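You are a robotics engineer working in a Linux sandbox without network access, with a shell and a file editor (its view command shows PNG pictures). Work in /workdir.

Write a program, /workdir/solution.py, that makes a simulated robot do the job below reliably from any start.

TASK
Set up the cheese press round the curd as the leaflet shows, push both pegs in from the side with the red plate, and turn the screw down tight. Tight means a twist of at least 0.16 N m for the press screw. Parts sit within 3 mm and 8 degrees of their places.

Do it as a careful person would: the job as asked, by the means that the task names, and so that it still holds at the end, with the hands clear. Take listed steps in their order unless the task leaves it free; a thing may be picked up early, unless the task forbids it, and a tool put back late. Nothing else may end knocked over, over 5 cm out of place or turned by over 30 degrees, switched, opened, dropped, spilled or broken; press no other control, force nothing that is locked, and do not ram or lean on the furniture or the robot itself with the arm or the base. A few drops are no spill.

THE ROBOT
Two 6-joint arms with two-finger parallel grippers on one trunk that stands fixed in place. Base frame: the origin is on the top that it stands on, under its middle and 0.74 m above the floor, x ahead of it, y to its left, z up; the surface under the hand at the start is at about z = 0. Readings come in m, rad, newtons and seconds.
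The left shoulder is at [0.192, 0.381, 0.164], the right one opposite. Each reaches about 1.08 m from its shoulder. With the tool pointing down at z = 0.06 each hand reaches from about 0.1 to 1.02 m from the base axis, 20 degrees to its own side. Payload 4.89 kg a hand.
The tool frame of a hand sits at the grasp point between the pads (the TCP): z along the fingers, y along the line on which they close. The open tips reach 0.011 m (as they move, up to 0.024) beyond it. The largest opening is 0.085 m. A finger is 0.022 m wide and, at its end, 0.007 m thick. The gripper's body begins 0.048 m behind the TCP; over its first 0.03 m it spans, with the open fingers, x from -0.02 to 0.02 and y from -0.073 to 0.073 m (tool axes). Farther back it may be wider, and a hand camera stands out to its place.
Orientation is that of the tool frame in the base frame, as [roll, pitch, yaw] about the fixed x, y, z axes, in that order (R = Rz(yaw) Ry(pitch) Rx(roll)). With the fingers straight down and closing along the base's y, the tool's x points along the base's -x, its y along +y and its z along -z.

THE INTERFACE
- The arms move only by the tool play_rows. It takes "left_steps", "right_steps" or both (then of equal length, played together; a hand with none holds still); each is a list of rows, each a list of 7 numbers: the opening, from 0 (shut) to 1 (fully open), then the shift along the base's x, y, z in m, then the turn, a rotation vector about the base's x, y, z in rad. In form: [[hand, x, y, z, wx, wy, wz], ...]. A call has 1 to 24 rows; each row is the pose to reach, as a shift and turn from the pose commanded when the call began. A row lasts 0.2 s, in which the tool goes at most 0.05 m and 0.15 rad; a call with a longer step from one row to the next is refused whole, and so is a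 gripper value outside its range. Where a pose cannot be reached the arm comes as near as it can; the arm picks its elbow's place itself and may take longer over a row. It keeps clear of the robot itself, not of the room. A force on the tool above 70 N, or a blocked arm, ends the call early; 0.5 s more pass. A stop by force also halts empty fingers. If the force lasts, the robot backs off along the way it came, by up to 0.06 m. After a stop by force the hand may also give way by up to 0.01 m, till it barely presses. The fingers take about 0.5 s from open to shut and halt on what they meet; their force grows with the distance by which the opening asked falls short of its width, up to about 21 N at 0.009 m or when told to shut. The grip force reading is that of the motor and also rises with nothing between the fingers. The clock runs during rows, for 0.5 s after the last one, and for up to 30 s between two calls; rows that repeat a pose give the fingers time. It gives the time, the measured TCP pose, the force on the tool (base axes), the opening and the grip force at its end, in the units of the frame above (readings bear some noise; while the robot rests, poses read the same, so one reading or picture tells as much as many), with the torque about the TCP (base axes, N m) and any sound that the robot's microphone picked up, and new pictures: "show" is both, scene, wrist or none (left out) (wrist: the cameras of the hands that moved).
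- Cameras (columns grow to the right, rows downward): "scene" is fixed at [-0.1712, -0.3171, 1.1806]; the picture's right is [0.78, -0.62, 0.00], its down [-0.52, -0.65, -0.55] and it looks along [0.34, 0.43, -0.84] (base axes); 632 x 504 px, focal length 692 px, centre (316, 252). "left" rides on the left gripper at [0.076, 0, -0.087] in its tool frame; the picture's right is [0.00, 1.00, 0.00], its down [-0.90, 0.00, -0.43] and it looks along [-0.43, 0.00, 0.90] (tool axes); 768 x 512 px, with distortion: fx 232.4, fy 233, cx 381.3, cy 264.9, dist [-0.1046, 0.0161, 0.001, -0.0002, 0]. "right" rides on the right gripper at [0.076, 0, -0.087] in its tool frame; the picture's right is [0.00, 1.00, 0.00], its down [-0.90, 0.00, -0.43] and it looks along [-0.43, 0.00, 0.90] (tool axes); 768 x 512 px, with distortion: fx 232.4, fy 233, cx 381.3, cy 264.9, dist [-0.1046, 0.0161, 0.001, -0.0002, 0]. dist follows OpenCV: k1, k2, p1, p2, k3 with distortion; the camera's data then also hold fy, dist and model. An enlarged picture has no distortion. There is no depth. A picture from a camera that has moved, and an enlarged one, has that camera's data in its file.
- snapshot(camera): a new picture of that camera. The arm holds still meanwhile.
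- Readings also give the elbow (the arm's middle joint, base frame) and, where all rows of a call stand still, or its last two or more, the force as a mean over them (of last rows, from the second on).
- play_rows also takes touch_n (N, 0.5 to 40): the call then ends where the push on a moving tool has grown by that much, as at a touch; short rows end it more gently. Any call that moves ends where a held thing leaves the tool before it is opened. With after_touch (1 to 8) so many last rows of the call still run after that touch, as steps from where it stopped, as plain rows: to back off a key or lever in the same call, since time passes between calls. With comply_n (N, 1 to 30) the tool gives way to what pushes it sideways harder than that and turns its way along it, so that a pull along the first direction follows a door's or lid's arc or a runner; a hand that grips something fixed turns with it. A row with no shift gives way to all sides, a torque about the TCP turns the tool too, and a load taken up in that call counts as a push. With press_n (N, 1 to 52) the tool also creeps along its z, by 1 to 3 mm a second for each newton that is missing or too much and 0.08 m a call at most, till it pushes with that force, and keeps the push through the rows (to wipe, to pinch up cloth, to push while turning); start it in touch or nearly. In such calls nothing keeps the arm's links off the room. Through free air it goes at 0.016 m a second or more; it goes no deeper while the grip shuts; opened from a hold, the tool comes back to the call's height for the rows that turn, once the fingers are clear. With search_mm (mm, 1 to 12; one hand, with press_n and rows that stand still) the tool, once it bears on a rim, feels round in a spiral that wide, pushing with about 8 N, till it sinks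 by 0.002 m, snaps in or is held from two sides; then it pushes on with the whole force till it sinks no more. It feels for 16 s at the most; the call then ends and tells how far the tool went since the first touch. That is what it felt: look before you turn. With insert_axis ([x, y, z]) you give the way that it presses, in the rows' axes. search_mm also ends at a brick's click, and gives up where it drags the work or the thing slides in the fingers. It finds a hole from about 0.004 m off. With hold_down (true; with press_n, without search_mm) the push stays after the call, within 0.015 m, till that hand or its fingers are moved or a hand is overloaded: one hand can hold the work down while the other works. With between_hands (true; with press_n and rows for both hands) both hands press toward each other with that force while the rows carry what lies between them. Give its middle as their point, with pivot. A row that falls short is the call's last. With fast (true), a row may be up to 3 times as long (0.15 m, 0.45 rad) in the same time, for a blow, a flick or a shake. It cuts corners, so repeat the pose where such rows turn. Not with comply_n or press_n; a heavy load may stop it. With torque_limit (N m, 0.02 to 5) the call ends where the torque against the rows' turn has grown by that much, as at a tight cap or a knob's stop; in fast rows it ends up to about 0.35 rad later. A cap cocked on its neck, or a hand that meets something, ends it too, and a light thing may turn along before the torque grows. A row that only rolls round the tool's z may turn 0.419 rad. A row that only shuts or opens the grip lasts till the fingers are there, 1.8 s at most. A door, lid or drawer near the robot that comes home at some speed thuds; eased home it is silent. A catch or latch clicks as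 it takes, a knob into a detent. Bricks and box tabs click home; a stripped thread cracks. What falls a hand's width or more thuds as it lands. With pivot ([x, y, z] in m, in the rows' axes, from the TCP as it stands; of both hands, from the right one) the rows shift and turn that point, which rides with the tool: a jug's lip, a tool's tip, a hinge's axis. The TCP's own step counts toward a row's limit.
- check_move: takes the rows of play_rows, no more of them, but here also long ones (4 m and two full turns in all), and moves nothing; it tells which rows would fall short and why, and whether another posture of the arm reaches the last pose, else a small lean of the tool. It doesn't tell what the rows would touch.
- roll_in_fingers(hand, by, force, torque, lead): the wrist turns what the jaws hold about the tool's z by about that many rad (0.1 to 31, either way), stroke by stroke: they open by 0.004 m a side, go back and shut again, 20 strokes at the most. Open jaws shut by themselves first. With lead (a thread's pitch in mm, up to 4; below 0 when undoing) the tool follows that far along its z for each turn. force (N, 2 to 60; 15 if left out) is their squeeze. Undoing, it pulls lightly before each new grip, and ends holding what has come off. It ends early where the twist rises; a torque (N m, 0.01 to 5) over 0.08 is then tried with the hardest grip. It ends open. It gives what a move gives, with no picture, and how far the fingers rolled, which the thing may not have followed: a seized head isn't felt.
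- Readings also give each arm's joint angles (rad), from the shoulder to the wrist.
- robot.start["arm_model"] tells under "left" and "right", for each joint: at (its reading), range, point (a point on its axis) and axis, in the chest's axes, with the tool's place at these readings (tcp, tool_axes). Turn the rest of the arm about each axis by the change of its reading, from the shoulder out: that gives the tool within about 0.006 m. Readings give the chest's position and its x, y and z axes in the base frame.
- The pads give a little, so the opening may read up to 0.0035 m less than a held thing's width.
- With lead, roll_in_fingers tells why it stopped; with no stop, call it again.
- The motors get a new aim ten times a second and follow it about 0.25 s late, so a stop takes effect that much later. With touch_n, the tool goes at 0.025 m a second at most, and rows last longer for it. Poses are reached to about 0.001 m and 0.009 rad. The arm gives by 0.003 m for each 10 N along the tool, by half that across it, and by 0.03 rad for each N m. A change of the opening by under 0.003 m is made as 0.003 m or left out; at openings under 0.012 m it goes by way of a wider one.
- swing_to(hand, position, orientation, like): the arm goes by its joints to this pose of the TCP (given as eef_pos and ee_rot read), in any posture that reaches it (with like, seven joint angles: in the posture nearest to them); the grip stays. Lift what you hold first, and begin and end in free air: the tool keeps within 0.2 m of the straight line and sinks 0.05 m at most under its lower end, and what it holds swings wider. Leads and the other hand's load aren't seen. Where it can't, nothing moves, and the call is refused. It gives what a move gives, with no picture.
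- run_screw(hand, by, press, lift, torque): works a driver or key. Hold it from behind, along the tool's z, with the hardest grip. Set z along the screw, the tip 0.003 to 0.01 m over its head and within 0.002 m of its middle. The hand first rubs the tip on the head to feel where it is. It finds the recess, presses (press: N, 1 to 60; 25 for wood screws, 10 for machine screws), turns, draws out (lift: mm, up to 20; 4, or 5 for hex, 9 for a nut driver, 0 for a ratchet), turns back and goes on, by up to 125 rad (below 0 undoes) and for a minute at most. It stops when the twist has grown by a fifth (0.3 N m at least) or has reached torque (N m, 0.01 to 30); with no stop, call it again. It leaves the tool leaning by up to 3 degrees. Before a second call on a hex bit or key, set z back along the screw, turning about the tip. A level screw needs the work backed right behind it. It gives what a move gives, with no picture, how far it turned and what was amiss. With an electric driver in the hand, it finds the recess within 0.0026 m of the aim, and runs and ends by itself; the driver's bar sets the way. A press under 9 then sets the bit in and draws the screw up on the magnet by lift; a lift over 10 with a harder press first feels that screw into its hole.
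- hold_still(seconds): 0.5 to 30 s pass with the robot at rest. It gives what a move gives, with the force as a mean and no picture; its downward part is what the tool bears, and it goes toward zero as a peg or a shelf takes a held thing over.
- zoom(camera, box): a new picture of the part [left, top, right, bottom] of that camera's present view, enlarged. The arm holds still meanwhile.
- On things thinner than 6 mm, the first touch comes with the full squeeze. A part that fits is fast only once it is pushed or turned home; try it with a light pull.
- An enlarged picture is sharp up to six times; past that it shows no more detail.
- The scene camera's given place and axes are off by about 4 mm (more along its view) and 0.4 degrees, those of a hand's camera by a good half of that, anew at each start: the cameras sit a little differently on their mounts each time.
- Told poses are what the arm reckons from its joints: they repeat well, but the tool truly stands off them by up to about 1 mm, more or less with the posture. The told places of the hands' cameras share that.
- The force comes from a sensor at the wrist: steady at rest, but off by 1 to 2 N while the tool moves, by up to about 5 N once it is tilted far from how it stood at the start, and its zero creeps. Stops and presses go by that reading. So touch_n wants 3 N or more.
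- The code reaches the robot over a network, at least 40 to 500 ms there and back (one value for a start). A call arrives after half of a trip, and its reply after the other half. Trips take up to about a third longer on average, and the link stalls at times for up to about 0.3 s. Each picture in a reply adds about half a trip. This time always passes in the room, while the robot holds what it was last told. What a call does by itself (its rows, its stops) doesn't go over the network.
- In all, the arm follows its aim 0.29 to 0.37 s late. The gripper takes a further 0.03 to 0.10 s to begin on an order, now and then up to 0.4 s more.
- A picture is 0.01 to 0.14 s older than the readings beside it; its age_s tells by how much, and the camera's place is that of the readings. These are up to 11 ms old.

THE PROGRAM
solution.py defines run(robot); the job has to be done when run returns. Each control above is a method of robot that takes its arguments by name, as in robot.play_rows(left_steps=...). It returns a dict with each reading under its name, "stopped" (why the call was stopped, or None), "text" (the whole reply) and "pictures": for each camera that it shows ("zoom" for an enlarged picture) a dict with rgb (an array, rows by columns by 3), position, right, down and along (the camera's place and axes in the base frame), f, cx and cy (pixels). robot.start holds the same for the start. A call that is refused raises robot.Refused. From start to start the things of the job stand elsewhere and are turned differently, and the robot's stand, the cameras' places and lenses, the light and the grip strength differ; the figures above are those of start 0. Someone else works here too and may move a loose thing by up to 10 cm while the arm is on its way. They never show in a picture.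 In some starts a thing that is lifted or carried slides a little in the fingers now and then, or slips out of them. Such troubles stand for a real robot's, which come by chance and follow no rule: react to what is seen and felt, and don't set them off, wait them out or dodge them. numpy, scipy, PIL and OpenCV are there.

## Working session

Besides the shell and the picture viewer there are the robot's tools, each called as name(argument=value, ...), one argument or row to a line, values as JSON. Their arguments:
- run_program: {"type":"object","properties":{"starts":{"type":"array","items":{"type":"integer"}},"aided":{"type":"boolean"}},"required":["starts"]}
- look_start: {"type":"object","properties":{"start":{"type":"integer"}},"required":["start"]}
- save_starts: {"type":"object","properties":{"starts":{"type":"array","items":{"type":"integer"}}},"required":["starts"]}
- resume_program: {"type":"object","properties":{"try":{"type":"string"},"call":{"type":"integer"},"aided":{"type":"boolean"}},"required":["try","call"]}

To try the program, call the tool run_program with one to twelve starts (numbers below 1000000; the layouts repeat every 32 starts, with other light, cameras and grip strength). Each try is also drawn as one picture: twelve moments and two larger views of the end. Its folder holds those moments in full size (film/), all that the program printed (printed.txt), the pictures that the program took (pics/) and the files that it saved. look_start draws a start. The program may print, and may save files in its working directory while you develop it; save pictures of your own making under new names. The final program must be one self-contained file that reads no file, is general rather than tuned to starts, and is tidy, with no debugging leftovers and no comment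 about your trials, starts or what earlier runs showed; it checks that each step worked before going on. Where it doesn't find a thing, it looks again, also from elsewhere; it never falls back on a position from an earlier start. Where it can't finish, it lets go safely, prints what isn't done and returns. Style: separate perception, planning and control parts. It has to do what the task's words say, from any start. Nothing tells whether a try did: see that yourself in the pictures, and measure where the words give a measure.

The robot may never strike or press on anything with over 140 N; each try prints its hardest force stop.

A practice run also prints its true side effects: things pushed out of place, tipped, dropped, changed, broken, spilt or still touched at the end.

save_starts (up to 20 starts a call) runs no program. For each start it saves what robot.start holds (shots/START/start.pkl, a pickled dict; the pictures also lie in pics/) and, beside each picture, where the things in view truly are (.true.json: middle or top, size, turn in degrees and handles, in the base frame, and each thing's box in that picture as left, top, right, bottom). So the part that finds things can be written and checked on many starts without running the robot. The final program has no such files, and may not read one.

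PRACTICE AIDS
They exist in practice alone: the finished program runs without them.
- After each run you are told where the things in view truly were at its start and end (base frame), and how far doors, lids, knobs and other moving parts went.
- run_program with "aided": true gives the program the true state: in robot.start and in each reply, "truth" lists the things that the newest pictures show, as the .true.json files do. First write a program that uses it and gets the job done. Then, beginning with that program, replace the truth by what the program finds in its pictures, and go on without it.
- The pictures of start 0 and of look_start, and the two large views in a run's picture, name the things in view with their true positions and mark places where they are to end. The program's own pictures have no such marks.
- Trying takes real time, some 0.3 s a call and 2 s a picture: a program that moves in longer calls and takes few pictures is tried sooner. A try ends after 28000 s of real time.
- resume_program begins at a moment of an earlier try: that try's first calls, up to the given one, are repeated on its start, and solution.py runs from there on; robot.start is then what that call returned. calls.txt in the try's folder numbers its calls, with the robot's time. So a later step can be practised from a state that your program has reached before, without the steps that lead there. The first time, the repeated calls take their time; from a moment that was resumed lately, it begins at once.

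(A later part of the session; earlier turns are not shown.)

```bash
cd /workdir && cat src/40_scene.py src/70_looking.py
```

```text
# ======================================================================================
# Perception: what is known of the table
# ======================================================================================

OPEN_PADS = Body([Block((-0.011, 0.04255, -0.027), (0.011, 0.04915, 0.0104), place=turn(Z, a)) for a in (0, np.pi)],
                 spacing=1.5 * MM)


class Thing:
    """A thing of a known kind. T is its pose, or None while it is in a hand or its whereabouts are unknown.

    A part that sits in the press is `fitted`; `side` then tells the two posts and the two pegs apart."""

    def __init__(self, kind):
        self.kind, self.body = kind, BODIES[kind]
        self.T, self.held, self.fitted, self.side = None, False, False, 0

    @property
    def middle(self):
        return apply(self.T, self.body.middle)

    @property
    def corners(self):
        return corners_of(self.body, self.T)


class Scene:
    """The kit's parts, the other known things, and a map of whatever else stands on the table."""

    LOW, HIGH, CELL = np.array([-0.1, -0.95, 0.0]), np.array([0.7, 0.9, 0.4]), 0.005
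    WALL = 0.715

    def __init__(self, bases):
        self.parts = [Thing(kind) for kind in KIT]
        self.bystanders = [Thing(kind) for kind in BYSTANDERS]
        self.base = self.parts[0]
        self.bases, self.stand = bases, stand_capsules(bases)
        self.left_edge = 0.45
        self.heights = self.clutter = None

    def known(self, ignore=()):
        return [thing for thing in self.parts + self.bystanders if thing.T is not None and thing not in ignore]

    def scenery(self, ignore=()):
        return [(thing.body, thing.T) for thing in self.known(ignore)]

    def of_kind(self, *kinds):
        return [thing for thing in self.parts + self.bystanders if thing.kind in kinds]

    def missing(self):
        return [part for part in self.parts if part.T is None and not part.held]

    def loose(self):
        return [part for part in self.parts[1:] if part.T is not None and not part.fitted]

    def fitted(self, kind, side=0):
        return next((part for part in self.parts if part.fitted and part.kind == kind and part.side == side), None)

    def press(self):
        return [self.base] + [part for part in self.parts if part.fitted]

    def move_press(self, T):
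        """Puts the base at a new pose, together with all that sits on it."""
        change = T @ inverse(self.base.T)
        for part in self.press():
            part.T = change @ part.T

    def distance(self, points, within, ignore=()):
        """How far points are from things, the wall and the doorway beside the table; a lower bound beyond `within`."""
        flat = points.reshape(-1, 3)
        within = np.broadcast_to(within, points.shape[:-1]).ravel()
        free = np.minimum(self.WALL - flat[:, 0], np.maximum(flat[:, 0] - 0.03, self.left_edge + 0.12 - flat[:, 1]))
        low = np.flatnonzero(flat[:, 2] < 0.29 + within)
        if self.clutter is not None:
            cells = (flat[low] - self.LOW) / self.CELL
            free[low] = np.minimum(free[low], ndimage.map_coordinates(self.clutter, cells.T, order=1, mode="nearest"))
        for thing in self.known(ignore):
            offset = flat[low] - thing.middle
            near = low[np.einsum("ij,ij->i", offset, offset) < (thing.body.radius + within[low]) ** 2]
            if len(near):
                free[near] = np.minimum(free[near], thing.body.depth(apply(inverse(thing.T), flat[near]), within[near]))
        return free.reshape(points.shape[:-1])

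    # ---- finding things anew

    def find(self, things, views, least, low=LOW, high=HIGH, propped=False):
        """Looks in the views for those of the things whose whereabouts are unknown."""
        things = [thing for thing in things if thing.T is None and not thing.held]
        kinds = [thing.kind for thing in things]
        for sighting in find_things(views, kinds, self.known(), low[:2], high[:2], least, propped) if things else ():
            next(thing for thing in things if thing.kind == sighting.kind and thing.T is None).T = sighting.T

    def take_stock(self, views):
        """Finds all things in views of the whole table: first the plainest, which serve to align the cameras."""
        for thing in self.known():
            thing.T = None
        self.find(self.of_kind("base", "hoop", "dish", "drainer", "holder", "saucer"), views, 0.58)
        landmarks = {thing: resting_guess(thing.kind, thing.T) for thing in self.known()}
        if len(landmarks) > 2:
            fit_edges(list(landmarks.values()), views, (), (5 * MM, 2.5 * MM, 1.5 * MM), list({view.camera for view in views}))
        for thing, guess in landmarks.items():
            thing.T = guess.T
        self.find(self.of_kind("leaflet", "beam", "base"), views, 0.55)
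        for least in (0.65, 0.52):
            self.find(self.parts + self.bystanders, views, least)
        self.map_rest(views)

    def face_base(self, views):
        """Turns the base's pose so that the red plate is on its -y side; tells whether the views leave no doubt of that."""
        poses = [self.base.T, self.base.T @ turn(Z, np.pi)]
        red = [red_plate_seen(T, views, self.scenery([self.base])) for T in poses]
        self.base.T = poses[int(np.argmax(red))]
        return max(red) > 0.6 + 4 * min(red)

    def map_rest(self, views):
        """Maps the table's left edge and all that is not among the known things."""
        self.left_edge, heights = map_table(views, self.known(), self.LOW[:2], self.HIGH[:2], self.CELL)
        self.set_clutter(heights)

    def set_clutter(self, heights):
        """Takes heights over the table's cells as obstacles, except where known things stand."""
        covered = np.zeros(heights.shape, np.uint8)
        for thing in self.known():
            cells = np.round((apply(thing.T, skin_of(thing.kind)[0]) - self.LOW) / self.CELL).astype(np.int32)
            cv2.fillConvexPoly(covered, cv2.convexHull(cells[:, [1, 0]].copy()), 1)
        self.heights = np.where(ndimage.binary_dilation(covered, iterations=3), 0, heights)
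        solid = np.arange(0, self.HIGH[2], self.CELL) < self.heights[..., None]
        self.clutter = ((ndimage.distance_transform_edt(~solid) - 0.5) * self.CELL).astype(np.float32) if solid.any() else None

    # ---- keeping known things up to date

    def refit(self, thing, views, spread=0.01, give=1.0, load=(), least=DOUBTFUL):
        """Fits a thing from its last pose, keeps the result if it is believable, and gives its score."""
        give *= 6 if leans(thing.kind, thing.T) and not thing.fitted else 1
        scenery, moves = self.scenery([thing]) + list(load), []
        if thing.kind == "screw":
            moves = [tipped(degrees, Z) for degrees in (15, 30, 45)]
        elif thing.kind == "peg" and thing.fitted:
            moves = [shift(k * 0.005 * Z) for k in range(-4, 5) if k]
        sighting = unless_bettered(track(thing.kind, thing.T, views, scenery, spread, give),
                                   [settle(thing.kind, thing.T @ move, views, scenery, spread, give) for move in moves])
        score = max(sighting.score, sighting.support - 0.3)
        if score > least:
            if thing is self.base:
                self.move_press(sighting.T)
            thing.T = sighting.T
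        return score

    def relocate(self, thing, views):
        """Looks for a loose thing at and near its last pose; tells whether it was found."""
        scenery, middle = self.scenery([thing]), thing.middle[:2]
        best = best_of([polish(settle(thing.kind, thing.T, views, scenery), views, scenery)]
                       + find_things(views, [thing.kind], self.known([thing]), middle - 0.25, middle + 0.25, DOUBTFUL))
        if best.score > DOUBTFUL:
            thing.T = best.T
        return best.score > DOUBTFUL

    def relocate_press(self, views, load=()):
        """Looks for the base, with all that sits on it, at and near its last pose; tells whether it was found."""
        last, others = self.base.T, self.known(self.press())
        riders = [(part.body, inverse(last) @ part.T) for part in self.press()[1:]]
        layers = Layers(views, [unexplained(view, others) for view in views], last[:2, 3] - 0.3, last[:2, 3] + 0.3)

        def fit(T, *spreads):
            for spread in spreads:
                scenery = self.scenery(self.press()) + list(load) + [(body, T @ rider) for body, rider in riders]
                sighting = track("base", T, views, scenery, spread)
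                T = sighting.T
            return sighting

        starts = [T if T[:3, 0] @ last[:3, 0] > 0 else T @ turn(Z, np.pi)
                  for _, T, *_ in candidates(layers, "base", rests_of("base")[0], 4)]
        best = unless_bettered(fit(last, 0.003), [fit(T, 0.01, 0.003) for T in [last] + starts])
        if best.score > DOUBTFUL:
            self.move_press(best.T)
        return best.score > DOUBTFUL

    def calibrate(self, camera, carrier, views):
        """Fits a camera's mount to views of the base and of the open pads; tells whether the result is sound."""
        before = camera.correction
        base = resting_guess("base", self.base.T)
        pads = Guess(OPEN_PADS, np.eye(4), [0.4 * MM, 0.1 * MM, 0.5 * MM, 0.002, 0.002, 0.002], np.eye(4), carrier)
        fit_edges([base, pads], views, self.scenery([self.base]), (6 * MM, 3 * MM, 1.5 * MM, MM, 0.6 * MM), [camera])
        if base.support < SURE:
            camera.correction = before
            return False
        self.move_press(base.T)
        return True

    def review(self, views, low=LOW, high=HIGH):
        """Brings up to date what fresh views show of a region: things may have been moved, knocked or dropped."""
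        def showing(thing):
            near = nearest_views(views, thing.kind, thing.T, self.scenery([thing]), 4)
            return near if len(near) > 1 and np.all((thing.middle > low) & (thing.middle < high)) else []

        def colours_agree(thing, least):
            return colour_match(thing.kind, thing.T, showing(thing), self.scenery([thing])) > least

        if self.base.T is not None and showing(self.base) and self.refit(self.base, showing(self.base), 0.003, least=SURE) < SURE:
            self.relocate_press(views)
        for part in self.press()[:0:-1]:
            covered = part.kind in ("drainer", "curd", "follower") and part is not self.press()[-1]
            if covered or not showing(part):
                continue
            if part.kind in ("beam", "peg", "screw"):
                self.refit(part, showing(part), 0.002, 3 if part.kind == "screw" else 0.5)
            if not colours_agree(part, 0.25) and track(part.kind, part.T, showing(part), self.scenery([part]), MM).support < 0.45:
                part.T, part.fitted = None, False
        doubted = {}
        for thing in self.known(self.press()):
            if showing(thing) and self.refit(thing, showing(thing)) < 0.6:
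                doubted[thing] = thing.T if colours_agree(thing, 0.5) else None
                thing.T = None
        for least, propped in ((0.65, False), (0.6, True), (0.52, False)):
            self.find(self.missing() + [thing for thing in doubted if thing in self.bystanders], views, least, low, high, propped)
        for thing, T in doubted.items():
            if thing.T is None and T is not None and all(overlap(Sighting(thing.kind, T), o) < 0.1 for o in self.known()):
                thing.T = T
        if self.heights is not None:
            self.set_clutter(self.heights)
# ======================================================================================
# Control: moving the cameras to look
# ======================================================================================

# Postures from which an arm's camera covers its half of the table: pan, the wrist's reach, and the hand's pitch.
SURVEY = ((0.85, 0.27, 0.0), (0.5, 0.38, 0.1), (0.15, 0.44, 0.15), (0.15, 0.2, 0.0), (-0.45, 0.4, 0.15),
          (-0.75, 0.17, 0.0), (-1.35, 0.24, 0.0))
SECOND_SURVEY = ((0.7, 0.4, 0.3), (0.55, 0.15, -0.3), (0.3, 0.3, -0.4), (-0.15, 0.42, -0.1), (-0.3, 0.25, -0.4),
                 (-0.9, 0.35, -0.2), (-1.25, 0.17, -0.4))


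def facing(direction, yaw):
    """The tool's orientation in which its camera sees along a direction, clear of the fingers."""
    return frame((0, 0, 0), direction, [np.cos(yaw), np.sin(yaw), 0]) @ turn(X, -0.33) @ inverse(CAMERA_MOUNT)


def travel_to_any(arm, tools):
    """Goes to the first of the poses that the arm can take with room to spare; tells whether there was one."""
    tools = np.array(tools)
    q = arm.kinematics.solve(tools)
    out_from_column = np.linalg.norm((arm.kinematics.chain(q)["knuckle"] - arm.kinematics.base)[:, :2], axis=1)
    easy = (arm.mover(arm.gap, arm.load).room(q) > 0.012) & (np.abs(q[:, 0]) < 1.7) & (out_from_column > 0.22)
    return any(arm.travel(T) for T in tools[easy][:3])


def go_to_viewpoint(arm, target, far, tilt, azimuth, yaw=0.0):
    """Goes to see a target from about this side; the angles count from the direction in which the arm reaches."""
    heading = np.arctan2(*(target - arm.kinematics.base)[1::-1])
    ahead, wanted = apply(turn(Z, heading), X), apply(turn(Z, heading + azimuth) @ turn(Y, tilt), Z)
    return travel_to_any(arm, [
        shift(target + (far + more) * unit(wanted + lean * ahead)) @ facing(-wanted - lean * ahead, heading - np.pi / 2 + yaw + twist)
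        for lean, more, twist in itertools.product((0, -0.4, 0.4, -0.8), (0, 0.07), (0, -0.6, 0.6, -1.3, 1.3))])


def look_at_shoulder(arm, pan):
    """Views of the table round the arm's column, where its shoulder will swing, taken with the first joint at `pan`."""
    kinematics, views = arm.kinematics, []
    for far in (0.42, 0.22):
        chain = {name: v[0] for name, v in kinematics.chain(kinematics.from_polar(np.array([[pan, far, 0.45, 0, 0, 0]]))).items()}
        sight = kinematics.base * [1, 1, 0] + 0.2 * chain["side"] + 0.08 * chain["link"] - chain["knuckle"]
        turns = [facing(sight, np.arctan2(chain["link"][1], chain["link"][0]) + yaw) for yaw in (-1.57, -0.8, -2.4)]
        if travel_to_any(arm, [pose(R[:3, :3], chain["knuckle"] + kinematics.hand * R[:3, 2]) for R in turns]):
            views.append(arm.look())
    return views


def survey_with(arm, postures):
    kinematics, views = arm.kinematics, []
    for pan, far, pitch in postures:
        if arm.travel(kinematics.forward(kinematics.from_polar(np.array([[pan, far, 0.42, 0, 0, pan]]))[0]) @ turn(Y, pitch)):
            views.append(arm.look())
    return views


def survey(rig, postures):
    """Views of the whole table."""
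    views = []
    for arm in sorted(rig.arms, key=lambda arm: -arm.joints[0]):
        arm.other.park()
        views += survey_with(arm, postures[::1 if arm.joints[0] > -0.3 else -1])
    return views


def first_survey(rig):
    """Views of the whole table, taken so that no shoulder swings before standing posts have been looked for."""
    scene, views = rig.scene, [arm.look() for arm in rig.arms]
    pans = {arm: arm.joints[0] for arm in rig.arms}
    early = views + [view for arm in rig.arms for view in look_at_shoulder(arm, pans[arm])]
    scene.find(scene.of_kind("post"), early, 0.45)
    for arm in sorted(rig.arms, key=lambda arm: -pans[arm]):
        arm.other.park()
        for pan in np.arange(pans[arm] + 0.7, 0.6, 0.7):
            early += look_at_shoulder(arm, pan)
            scene.find(scene.of_kind("post"), early, 0.45)
        views += survey_with(arm, SURVEY)
    return views


def look_round(rig, spot, radius=0.2):
    """Views of a spot and what lies round it, from several sides."""
    spot, views = np.array([*spot[:2], min(spot[2], 0.1)]), []
    points = spot + radius * np.array([X, -X, Y, -Y])
    for arm in sorted(rig.arms, key=lambda arm: abs(np.linalg.norm(spot - arm.kinematics.base) - 0.45)):
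        if len(views) < 3:
            arm.other.park()
            for tilt, azimuth in ((0.5, 1.6), (0.0, 0.0), (0.5, -1.6), (0.45, np.pi)):
                if go_to_viewpoint(arm, spot, 0.38, tilt, azimuth):
                    views.append(arm.look(points))
    return views


def look_again(rig, spot):
    """Brings the scene up to date round a spot, and over the whole table if a part is then missing."""
    scene = rig.scene
    views = look_round(rig, spot)
    scene.review(views, np.maximum(spot - [0.3, 0.3, 1], scene.LOW), np.minimum(spot + [0.3, 0.3, 1], scene.HIGH))
    if scene.missing():
        search_table(rig, views)


def search_table(rig, views):
    """Looks over the whole table, twice if need be, for what is missing; `views` are still valid ones."""
    for postures in (SURVEY, SECOND_SURVEY):
        views = views + survey(rig, postures)
        rig.scene.review(views)
        if not rig.scene.missing():
            break
    rig.scene.map_rest(views)


def calibrate(arm):
    """Finds how the arm's camera truly sits, from views of its finger pads and of the base; gives those of the base."""
    scene = arm.rig.scene
    arm.other.park()
    for _ in range(2):
        views = []
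        for far, tilt, azimuth, yaw in ((0.27, 0.05, 0, 1.5), (0.3, 0.55, -1.6, 0), (0.3, 0.55, 1.6, 0), (0.27, 0.05, 0, -1.5)):
            if go_to_viewpoint(arm, scene.base.middle, far, tilt, azimuth, yaw):
                views.append(arm.look(scene.base.corners, 0.012))
        pads = arm.look(corners_of(OPEN_PADS, arm.tool), 0.003)
        pads.screens = []
        if len(views) < 2 or scene.calibrate(arm.camera, arm.name, views + [pads]):
            return views
        look_again(arm.rig, scene.base.middle)
    return []


def find_red_plate(rig):
    """Looks at the base's long sides till it is plain which of them bears the red plate."""
    scene, views = rig.scene, []
    for tilt, arm in itertools.product((0.8, 0.45), sorted(rig.arms, key=lambda arm: -arm.joints[0])):
        arm.other.park()
        reach = scene.base.middle - arm.kinematics.base
        for side in (-1, 1):
            outward = side * scene.base.T[:3, 1]
            azimuth = np.arctan2(np.cross(reach, outward)[2], reach @ outward)
            if go_to_viewpoint(arm, scene.base.middle, 0.3, tilt, azimuth):
                views.append(arm.look(scene.base.corners, 0.012))
        if views and scene.refit(scene.base, views, 0.003) < SURE:
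            raise Trouble("the base is not where it was seen", scene.base.middle)
        if scene.face_base(views):
            return
    raise Trouble("the red plate was not seen on the base", scene.base.middle)


def explore(rig):
    """Finds the kit and all else on the table, and calibrates the cameras."""
    scene, views = rig.scene, first_survey(rig)
    scene.take_stock(views)
    if scene.missing():
        views += survey(rig, SECOND_SURVEY)
        scene.take_stock(views)
    if scene.base.T is None:
        raise Unfinished("the base was not found")
    scene.face_base(views)
    if not scene.face_base([view for arm in sorted(rig.arms, key=lambda arm: -arm.joints[0]) for view in calibrate(arm)]):
        find_red_plate(rig)
    for thing in scene.known([scene.base]):
        scene.refit(thing, nearest_views(views, thing.kind, thing.T, scene.scenery([thing])), 0.004)
```

```bash
cd /workdir && cat src/80_skills.py src/90_main.py
```

```text
# ======================================================================================
# Control: handling the parts
# ======================================================================================

CURD_GAP, KNOB_GAP = 0.051, 0.066

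# Twists of the press screw in N m: where it begins to bear, and what it is tightened to.
SNUG, TIGHT = 0.08, 0.26


def carrying_speed(arm):
    return 0.4 if arm.load.thing.kind == "curd" else 0.7


def observe(arm, thing):
    """Looks at a loose thing from where the hand is, and for it if it isn't where it was."""
    scene, views = arm.rig.scene, [arm.look(thing.corners, 0.012)]
    if scene.refit(thing, views, least=SURE) < SURE and not scene.relocate(thing, views + [arm.look()]):
        where, thing.T = thing.middle, None
        raise Trouble(f"the {thing.kind} is not where it was seen", where)


def close_in(arm, thing, tool):
    """Brings the open fingers round a thing, looking at it on the way; tells whether it lay as planned."""
    hold = inverse(grasp_frame(thing)) @ tool
    arm.move_to(tool @ shift(0, 0, -STANDOFF))
    observe(arm, thing)
    if not close_to(grasp_frame(thing) @ hold, tool, 4 * MM, 0.07):
        return False
    arm.go(grasp_frame(thing) @ hold @ shift(0, 0, -0.035), 0.4)
    observe(arm, thing)
    if not close_to(grasp_frame(thing) @ hold, tool, 5 * MM, 0.09):
        arm.withdraw()
        return False
    tool = grasp_frame(thing) @ hold
    arm.go(tool @ shift(0, 0, -0.028), 0.3)
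    touched = arm.go(tool, 0.08, touch_n=5)
    if distance(arm.tool, tool) > 2.5 * MM:
        raise (Trouble(f"the fingers met something beside the {thing.kind}", thing.middle) if touched
               else OutOfReach(f"the {arm.name} arm stopped short of the {thing.kind}"))
    return True


def approach(arm, thing, grasp, tool):
    """Closes in on a thing, from another side if it turns out to lie otherwise."""
    arm.grip(grasp.gap)
    for _ in range(3):
        with arm.heading_for(tool):
            if close_in(arm, thing, tool):
                return
        cost, tool = best_pick(arm, thing, grasp)
        if not np.isfinite(cost):
            break
    raise Trouble(f"the {thing.kind} has to be taken another way")


def take(arm, thing, grasp, tool):
    """Picks a thing up and measures how it sits in the hand."""
    approach(arm, thing, grasp, tool)
    held, where = inverse(arm.tool) @ thing.T, thing.middle
    arm.grip(CURD_GAP if thing.kind == "curd" else 0.0)
    if thing.kind != "curd" and not -4 * MM < arm.gap - grasp.width < 3 * MM:
        arm.grip(grasp.gap)
        raise Trouble(f"the fingers did not shut on the {thing.kind} as they should", where)
    if thing.kind == "post" and abs(arm.gap - grasp.width) > 1.1 * MM:
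        held = held @ tipped(90, Z)
    arm.load, arm.first_hold = Load(thing, held), held
    thing.T, thing.held = None, True
    start = arm.aim
    if arm.go(shift(0.014 * Z) @ start, 0.1, touch_n=12):
        arm.go(start, 0.1, touch_n=12)
        let_go(arm)
        raise Trouble(f"the {thing.kind} is caught on something", where)
    arm.go(shift(LIFT * Z) @ start, 0.4)
    measure_load(arm, [look_at_load(arm)])


def look_at_load(arm):
    return arm.look(apply(arm.tool @ arm.load.T, skin_of(arm.load.thing.kind)[0][::7]))


def measure_load(arm, views):
    """Updates how the load sits in the hand, from views taken where the hand is now."""
    thing = arm.load.thing
    sighting = fit_held(thing.kind, arm.tool @ arm.first_hold, arm.tool, arm.gap, views, arm.rig.scene.scenery())
    if max(sighting.score, sighting.support - 0.3) < 0.4:
        raise arm.lost() if thing.kind == "curd" else Trouble(f"the {thing.kind} has shifted in the hand")
    arm.load = Load(thing, inverse(arm.tool) @ sighting.T)
    if not close_to(arm.load.T, arm.first_hold, 3 * MM, 0.05):
        arm.first_hold = arm.load.T


def sight_place(arm, place):
    """Measures the load and the press afresh; gives the place as it then turns out."""
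    scene, thing = arm.rig.scene, arm.load.thing
    skin = skin_of(thing.kind)[0][::7]
    points = apply(arm.tool @ arm.load.T, skin)
    leading = points[points @ place.way > (points @ place.way).max() - 0.03]
    views = [arm.look(np.vstack([leading, leading + (place.T[:3, 3] - (arm.tool @ arm.load.T)[:3, 3]) / 2]), 0.012),
             arm.look(np.vstack([points, scene.base.corners]))]
    measure_load(arm, views)
    carried = arm.tool @ arm.load.T
    if place.side is not None:
        load = [(thing.body, carried)]
        if (scene.refit(scene.base, views, 0.003, load=load, least=0.85) < 0.85
                and not scene.relocate_press(views + [arm.look()], load)):
            raise Trouble("the base is not where it was seen", scene.base.middle)
        for support in supports_of(scene, thing.kind, place.side):
            scene.refit(support, views, 0.0015, 0.5, load)
        place = place_of(scene, thing.kind, place.side)
    return turned_like(place, thing.kind, carried)


def tool_for(arm, place, back):
    """The tool's pose that holds the load `back` short of its place."""
    return shift(-back * place.way) @ place.T @ inverse(arm.load.T)


def hover(arm, place):
    """Carries the load to just before its place; gives that place as last seen."""
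    for _ in range(4):
        cost, place = best_place(arm, arm.load, arm.gap, place)
        if not np.isfinite(cost):
            break
        with arm.heading_for(tool_for(arm, place, 0)):
            arm.move_to(tool_for(arm, place, place.entry + HOVER), carrying_speed(arm))
        place = sight_place(arm, place)
        if close_to(tool_for(arm, place, place.entry + HOVER), arm.aim, 8 * MM, 0.08):
            return place
    raise Trouble(f"the {arm.load.thing.kind} can't be brought to its place as it is held")


def push_in(arm, place, aside):
    """Moves the load into its place, harder if it sticks; gives how far short of home it ends."""
    kind = arm.load.thing.kind
    arm.go(shift(aside) @ tool_for(arm, place, place.entry - 2 * MM), 0.2)
    if kind == "curd":
        arm.go(tool_for(arm, place, 0.7 * MM), 0.08)
    beyond = MM if kind == "peg" else 7 * MM
    for force in FITS[kind].pushes if place.side is not None else FITS[kind].pushes[:1]:
        arm.go(shift(aside) @ tool_for(arm, place, -beyond), 0.05, touch_n=force)
        if misfit(kind, arm.tool @ arm.load.T, place)[0] < 1.5 * MM:
            break
    return misfit(kind, arm.tool @ arm.load.T, place)[0]


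def insert(arm, place, attempt):
    """From just before its place, moves the load home; where it won't go, backs out again. Tells whether it is home."""
    kind, clear = arm.load.thing.kind, arm.aim
    arm.go(tool_for(arm, place, place.entry), 0.3)
    place = sight_place(arm, place)
    if close_to(tool_for(arm, place, place.entry), arm.aim, 4 * MM, 0.05):
        aside = place.T[:3, :3] @ apply(turn(Z, 2.1 * attempt), 0.7 * MM * X) * (attempt > 1)
        if push_in(arm, place, aside) < (FITS[kind].slack * MM if place.side is not None else 0.01):
            return True
    arm.go(shift(((clear - arm.aim)[:3, 3] @ place.way) * place.way) @ arm.aim, 0.1)
    return False


def let_go(arm):
    """Opens the fingers and draws the hand back."""
    thing, held = arm.load
    thing.T, thing.held, arm.load = arm.tool @ held, False, None
    arm.grip(released_gap(thing.kind, CURD_WIDTH if thing.kind == "curd" else arm.gap))
    arm.go(arm.aim @ shift(0, 0, -0.025), 0.15)
    arm.go(arm.aim @ shift(0, 0, 0.025 - STANDOFF), 0.4)


def deliver(arm, place):
    """Takes the load to its place, lets go, and checks by eye how it sits."""
    scene, thing = arm.rig.scene, arm.load.thing
    for attempt in range(5):
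        place = hover(arm, place)
        with arm.heading_for(tool_for(arm, place, 0)):
            if insert(arm, place, attempt):
                break
    else:
        raise Trouble(f"the {thing.kind} would not go into its place")
    let_go(arm)
    seen = scene.refit(thing, [arm.look(thing.corners)], 0.003, 1.5) > DOUBTFUL
    if not seen or (place.side is not None and not seat(scene, thing)):
        raise Trouble(f"the {thing.kind} does not seem to sit right", thing.middle)


def set_aside(arm):
    """Puts the load down on a free spot of the table, or else on what lies under it; gives where it then is."""
    thing = arm.load.thing
    for spot in table_places(arm.rig.scene, thing, arm.tool[:3, 3]):
        cost, place = best_place(arm, arm.load, arm.gap, spot)
        if np.isfinite(cost) and arm.travel(tool_for(arm, place, place.entry + HOVER), carrying_speed(arm)):
            break
    height = lowest_point(thing.kind, arm.tool @ arm.load.T)
    with suppress(OutOfReach):
        arm.go(shift((0.7 * MM - height if thing.kind == "curd" else -0.02 - height) * Z) @ arm.aim, 0.08, touch_n=4)
    let_go(arm)
    return thing.middle


def peg_gap(scene, peg):
    return misfit("peg", peg.T, place_of(scene, "peg", peg.side))[0]


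def push_home(rig, peg):
    """Pushes a peg's head up to the beam with the shut fingers."""
    scene = rig.scene
    way = place_of(scene, "peg", peg.side).way
    chosen = best_hand(rig, lambda arm: best_push(arm, peg, way))
    if not chosen:
        raise Trouble("no hand can get behind the peg")
    arm, tool, parking = chosen
    arm.other.park(parking)
    arm.grip(0.0)
    behind = shift(-(peg_gap(scene, peg) + 6 * MM) * way) @ tool
    with arm.heading_for(tool):
        arm.move_to(behind @ shift(0, 0, -0.05))
        arm.go(behind, 0.2)
        arm.go(shift(1.5 * MM * way) @ tool, 0.03, touch_n=4)
    arm.go(behind, 0.2)
    arm.go(behind @ shift(0, 0, -STANDOFF), 0.4)
    peg.T = shift(peg_gap(scene, peg) * way) @ peg.T
    go_to_viewpoint(arm, apply(peg.T, PEG_SHAFT * Z), 0.19, 0.0, 0.0)
    check_peg(arm, peg)


def check_peg(arm, peg):
    scene = arm.rig.scene
    views = [arm.look(peg.corners, 0.025)]
    for thing in supports_of(scene, "peg", peg.side):
        scene.refit(thing, views, 0.002, 0.3)
    if scene.refit(peg, views, 0.003, 0.5) < DOUBTFUL:
        raise Trouble("a peg is not where it was put", peg.middle)


def screw_gap(scene):
    """How far the screw's tip stands over the pressure block."""
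    block = scene.fitted("block")
    return scene.fitted("screw").T[2, 3] - apply(block.T, block.body.high[2] * Z)[2]


def check_screw(arm, screw):
    scene, beam = arm.rig.scene, arm.rig.scene.fitted("beam")
    views = [arm.look(screw.corners), arm.look(beam.corners)]
    if min(scene.refit(beam, views, 0.002, 0.5), scene.refit(screw, views, 0.002, 3)) < DOUBTFUL:
        raise Trouble("the screw is not where it was put", screw.middle)


def wind(arm, screw):
    """Grips the knob and turns it through a stroke; tells whether it came tight.

    The arm overruns a stop by torque, so near the end the knob is turned in small steps, with the twist read after each."""
    def screwed(angle):
        return shift(-angle * SCREW_PITCH / (2 * np.pi) * Z) @ start @ turn(Z, angle)

    start, first_roll, zero = arm.aim, arm.joints[5], arm.reading("moment")[2]
    arm.grip(0.0)
    angle, twist, small_steps = 0.0, 0.0, 4
    for _ in range(120):
        if twist > TIGHT or angle > STROKE - 0.02 or not 0.042 < arm.gap < 0.054:
            break
        if small_steps > 0 or twist > SNUG:
            angles, small_steps = [angle + 0.03] * 3, small_steps - 1
            stopped = arm.play([screwed(a) for a in angles])
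        else:
            angles = np.minimum(np.arange(angle, STROKE, 0.1)[:24] + 0.1, STROKE)
            stopped = arm.play([screwed(a) for a in angles], torque_limit=SNUG)
        angle, twist = angles[-1], arm.reading("moment")[2] - zero
        if stopped:
            angle, small_steps = abs(arm.joints[5] - first_roll), 12
    arm.grip(KNOB_GAP)
    screw.T = screwed(angle) @ inverse(start) @ screw.T
    if twist > TIGHT:
        return True
    if angle < STROKE - 0.02:
        raise Trouble("the fingers could not turn the screw's knob", screw.middle)
    arm.follow([[screwed(angle) @ turn(Z, -back) for back in np.linspace(0, angle, 4)]])
    return False


def tighten(rig):
    """Turns the screw down till it resists with the twist TIGHT."""
    scene, screw = rig.scene, rig.scene.fitted("screw")
    chosen = best_hand(rig, lambda arm: best_knob_grip(arm, screw, KNOB_GAP))
    if not chosen:
        raise Trouble("no hand can get at the screw")
    arm, tool, parking = chosen
    arm.other.park(parking)
    arm.grip(KNOB_GAP)
    arm.move_to(shift(STANDOFF * Z) @ tool)
    check_screw(arm, screw)
    tool = knob_pose(screw, tool)
    arm.go(shift(0.03 * Z) @ tool, 0.3)
    if arm.go(tool, 0.08, touch_n=5):
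        raise Trouble("the fingers met the screw's knob", screw.middle)
    strokes = int((max(screw_gap(scene), 0) + 4 * MM) / (SCREW_PITCH * STROKE / (2 * np.pi))) + 1
    tight = any(wind(arm, screw) for _ in range(strokes))
    arm.go(shift(STANDOFF * Z) @ arm.aim, 0.3)
    check_screw(arm, screw)
    if not tight:
        raise Trouble("the screw did not come tight", screw.middle)
    if screw_gap(scene) > 3 * MM:
        raise Trouble("the screw is stuck above the block", screw.middle)
# ======================================================================================
# The job
# ======================================================================================


class Job:
    """Works through the leaflet, always doing what the state of the press calls for next."""

    PATIENCE = 8

    def __init__(self, rig):
        self.rig, self.scene = rig, rig.scene
        self.transfer, self.failed, self.doubtful = None, [], []
        self.troubles, self.slips, self.pushes = Counter(), Counter(), Counter()
        self.explored = self.tight = False

    def remaining(self):
        """What is still to be done, in words."""
        todo = [f"the {part.kind} is not fitted" for part in self.scene.parts[1:] if not part.fitted]
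        todo += ["a peg is not pushed home" for _ in self.loose_pegs(2.2 * MM)]
        return todo + ["the screw is not tight"] * (not self.tight)

    def loose_pegs(self, gap):
        return [peg for peg in self.scene.of_kind("peg")
                if peg.fitted and all(supports_of(self.scene, "peg", peg.side)) and peg_gap(self.scene, peg) > gap]

    def carry_out(self):
        while self.remaining() or self.doubtful:
            try:
                self.recover()
                self.step()
            except Trouble as trouble:
                self.note(trouble)

    def note(self, trouble):
        print(f"trouble: {trouble}")
        kind = next_kind(self.scene)
        self.troubles[kind] += 1
        if self.troubles[kind] > self.PATIENCE * max(KIT.count(kind), 1):
            raise Unfinished(str(trouble))
        if self.transfer:
            slips = self.slips[self.transfer.thing] = self.slips[self.transfer.thing] + isinstance(trouble, Slipped)
            self.failed += [self.transfer] * (slips > 2 or not isinstance(trouble, Slipped))
        self.doubtful += [trouble.where] * (trouble.where is not None and self.explored)

    def recover(self):
        """After a trouble: frees the hands, then looks again where there is doubt."""
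        transfer, self.transfer = self.transfer, None
        for arm in self.rig.arms:
            if transfer or self.doubtful:
                arm.withdraw()
            if arm.load and transfer and not self.doubtful and sum(t is transfer for t in self.failed) < 2 and transfer.place.side is not None:
                self.transfer = transfer
                measure_load(arm, [look_at_load(arm)])
                deliver(arm, place_of(self.scene, transfer.thing.kind, transfer.place.side))
                self.transfer = None
            elif arm.load:
                self.doubtful.append(set_aside(arm))
        while self.doubtful:
            look_again(self.rig, self.doubtful.pop())

    def step(self):
        scene, kind = self.scene, next_kind(self.scene)
        pegs = [peg for peg in self.loose_pegs(2.2 * MM if self.tight else 1.2 * MM) if self.pushes[peg] < 5]
        if any(seat(scene, part) for part in scene.loose() if part.kind == kind):
            return
        if not self.explored:
            explore(self.rig)
            self.explored = True
        elif pegs:
            self.pushes[pegs[0]] += 1
            self.tight = False
            push_home(self.rig, pegs[0])
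        elif kind:
            self.fetch(kind)
        elif not self.tight:
            tighten(self.rig)
            self.tight = True
            self.doubtful.append(scene.fitted("beam").middle)
        elif self.remaining():
            raise Unfinished("a peg would not go in further")

    def fetch(self, kind):
        """Makes one transfer towards fitting a part of this kind."""
        if not any(part.kind == kind for part in self.scene.loose()):
            search_table(self.rig, [])
        parts = [part for part in self.scene.loose() if part.kind == kind]
        if not parts:
            raise Unfinished(f"the {kind} was not found")
        self.transfer = transfer = plan_step(self.rig, kind, self.failed)
        if not transfer:
            raise Trouble(f"no way was found to take the {kind}", parts[0].middle)
        transfer.arm.other.park(transfer.parking)
        take(transfer.arm, transfer.thing, transfer.grasp, transfer.tool)
        deliver(transfer.arm, transfer.place)
        if kind == "peg" and transfer.thing.fitted:
            check_peg(transfer.arm, transfer.thing)
        if kind == "screw" and transfer.thing.fitted:
            self.doubtful.append(self.scene.fitted("beam").middle)
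        self.transfer = None

    def leave(self):
        """Puts down whatever is still held and takes both hands clear."""
        for arm in self.rig.arms:
            with suppress(Trouble):
                arm.withdraw()
                if arm.load:
                    set_aside(arm)
        for arm in self.rig.arms:
            with suppress(Trouble):
                arm.park()


def run(robot):
    job = Job(Rig(robot))
    try:
        job.carry_out()
    except (Trouble, Unfinished) as reason:
        print(f"giving up: {reason}")
    job.leave()
    print("not done: " + "; ".join(job.remaining()) if job.remaining() else "the press is set up, pegged and tight")
```

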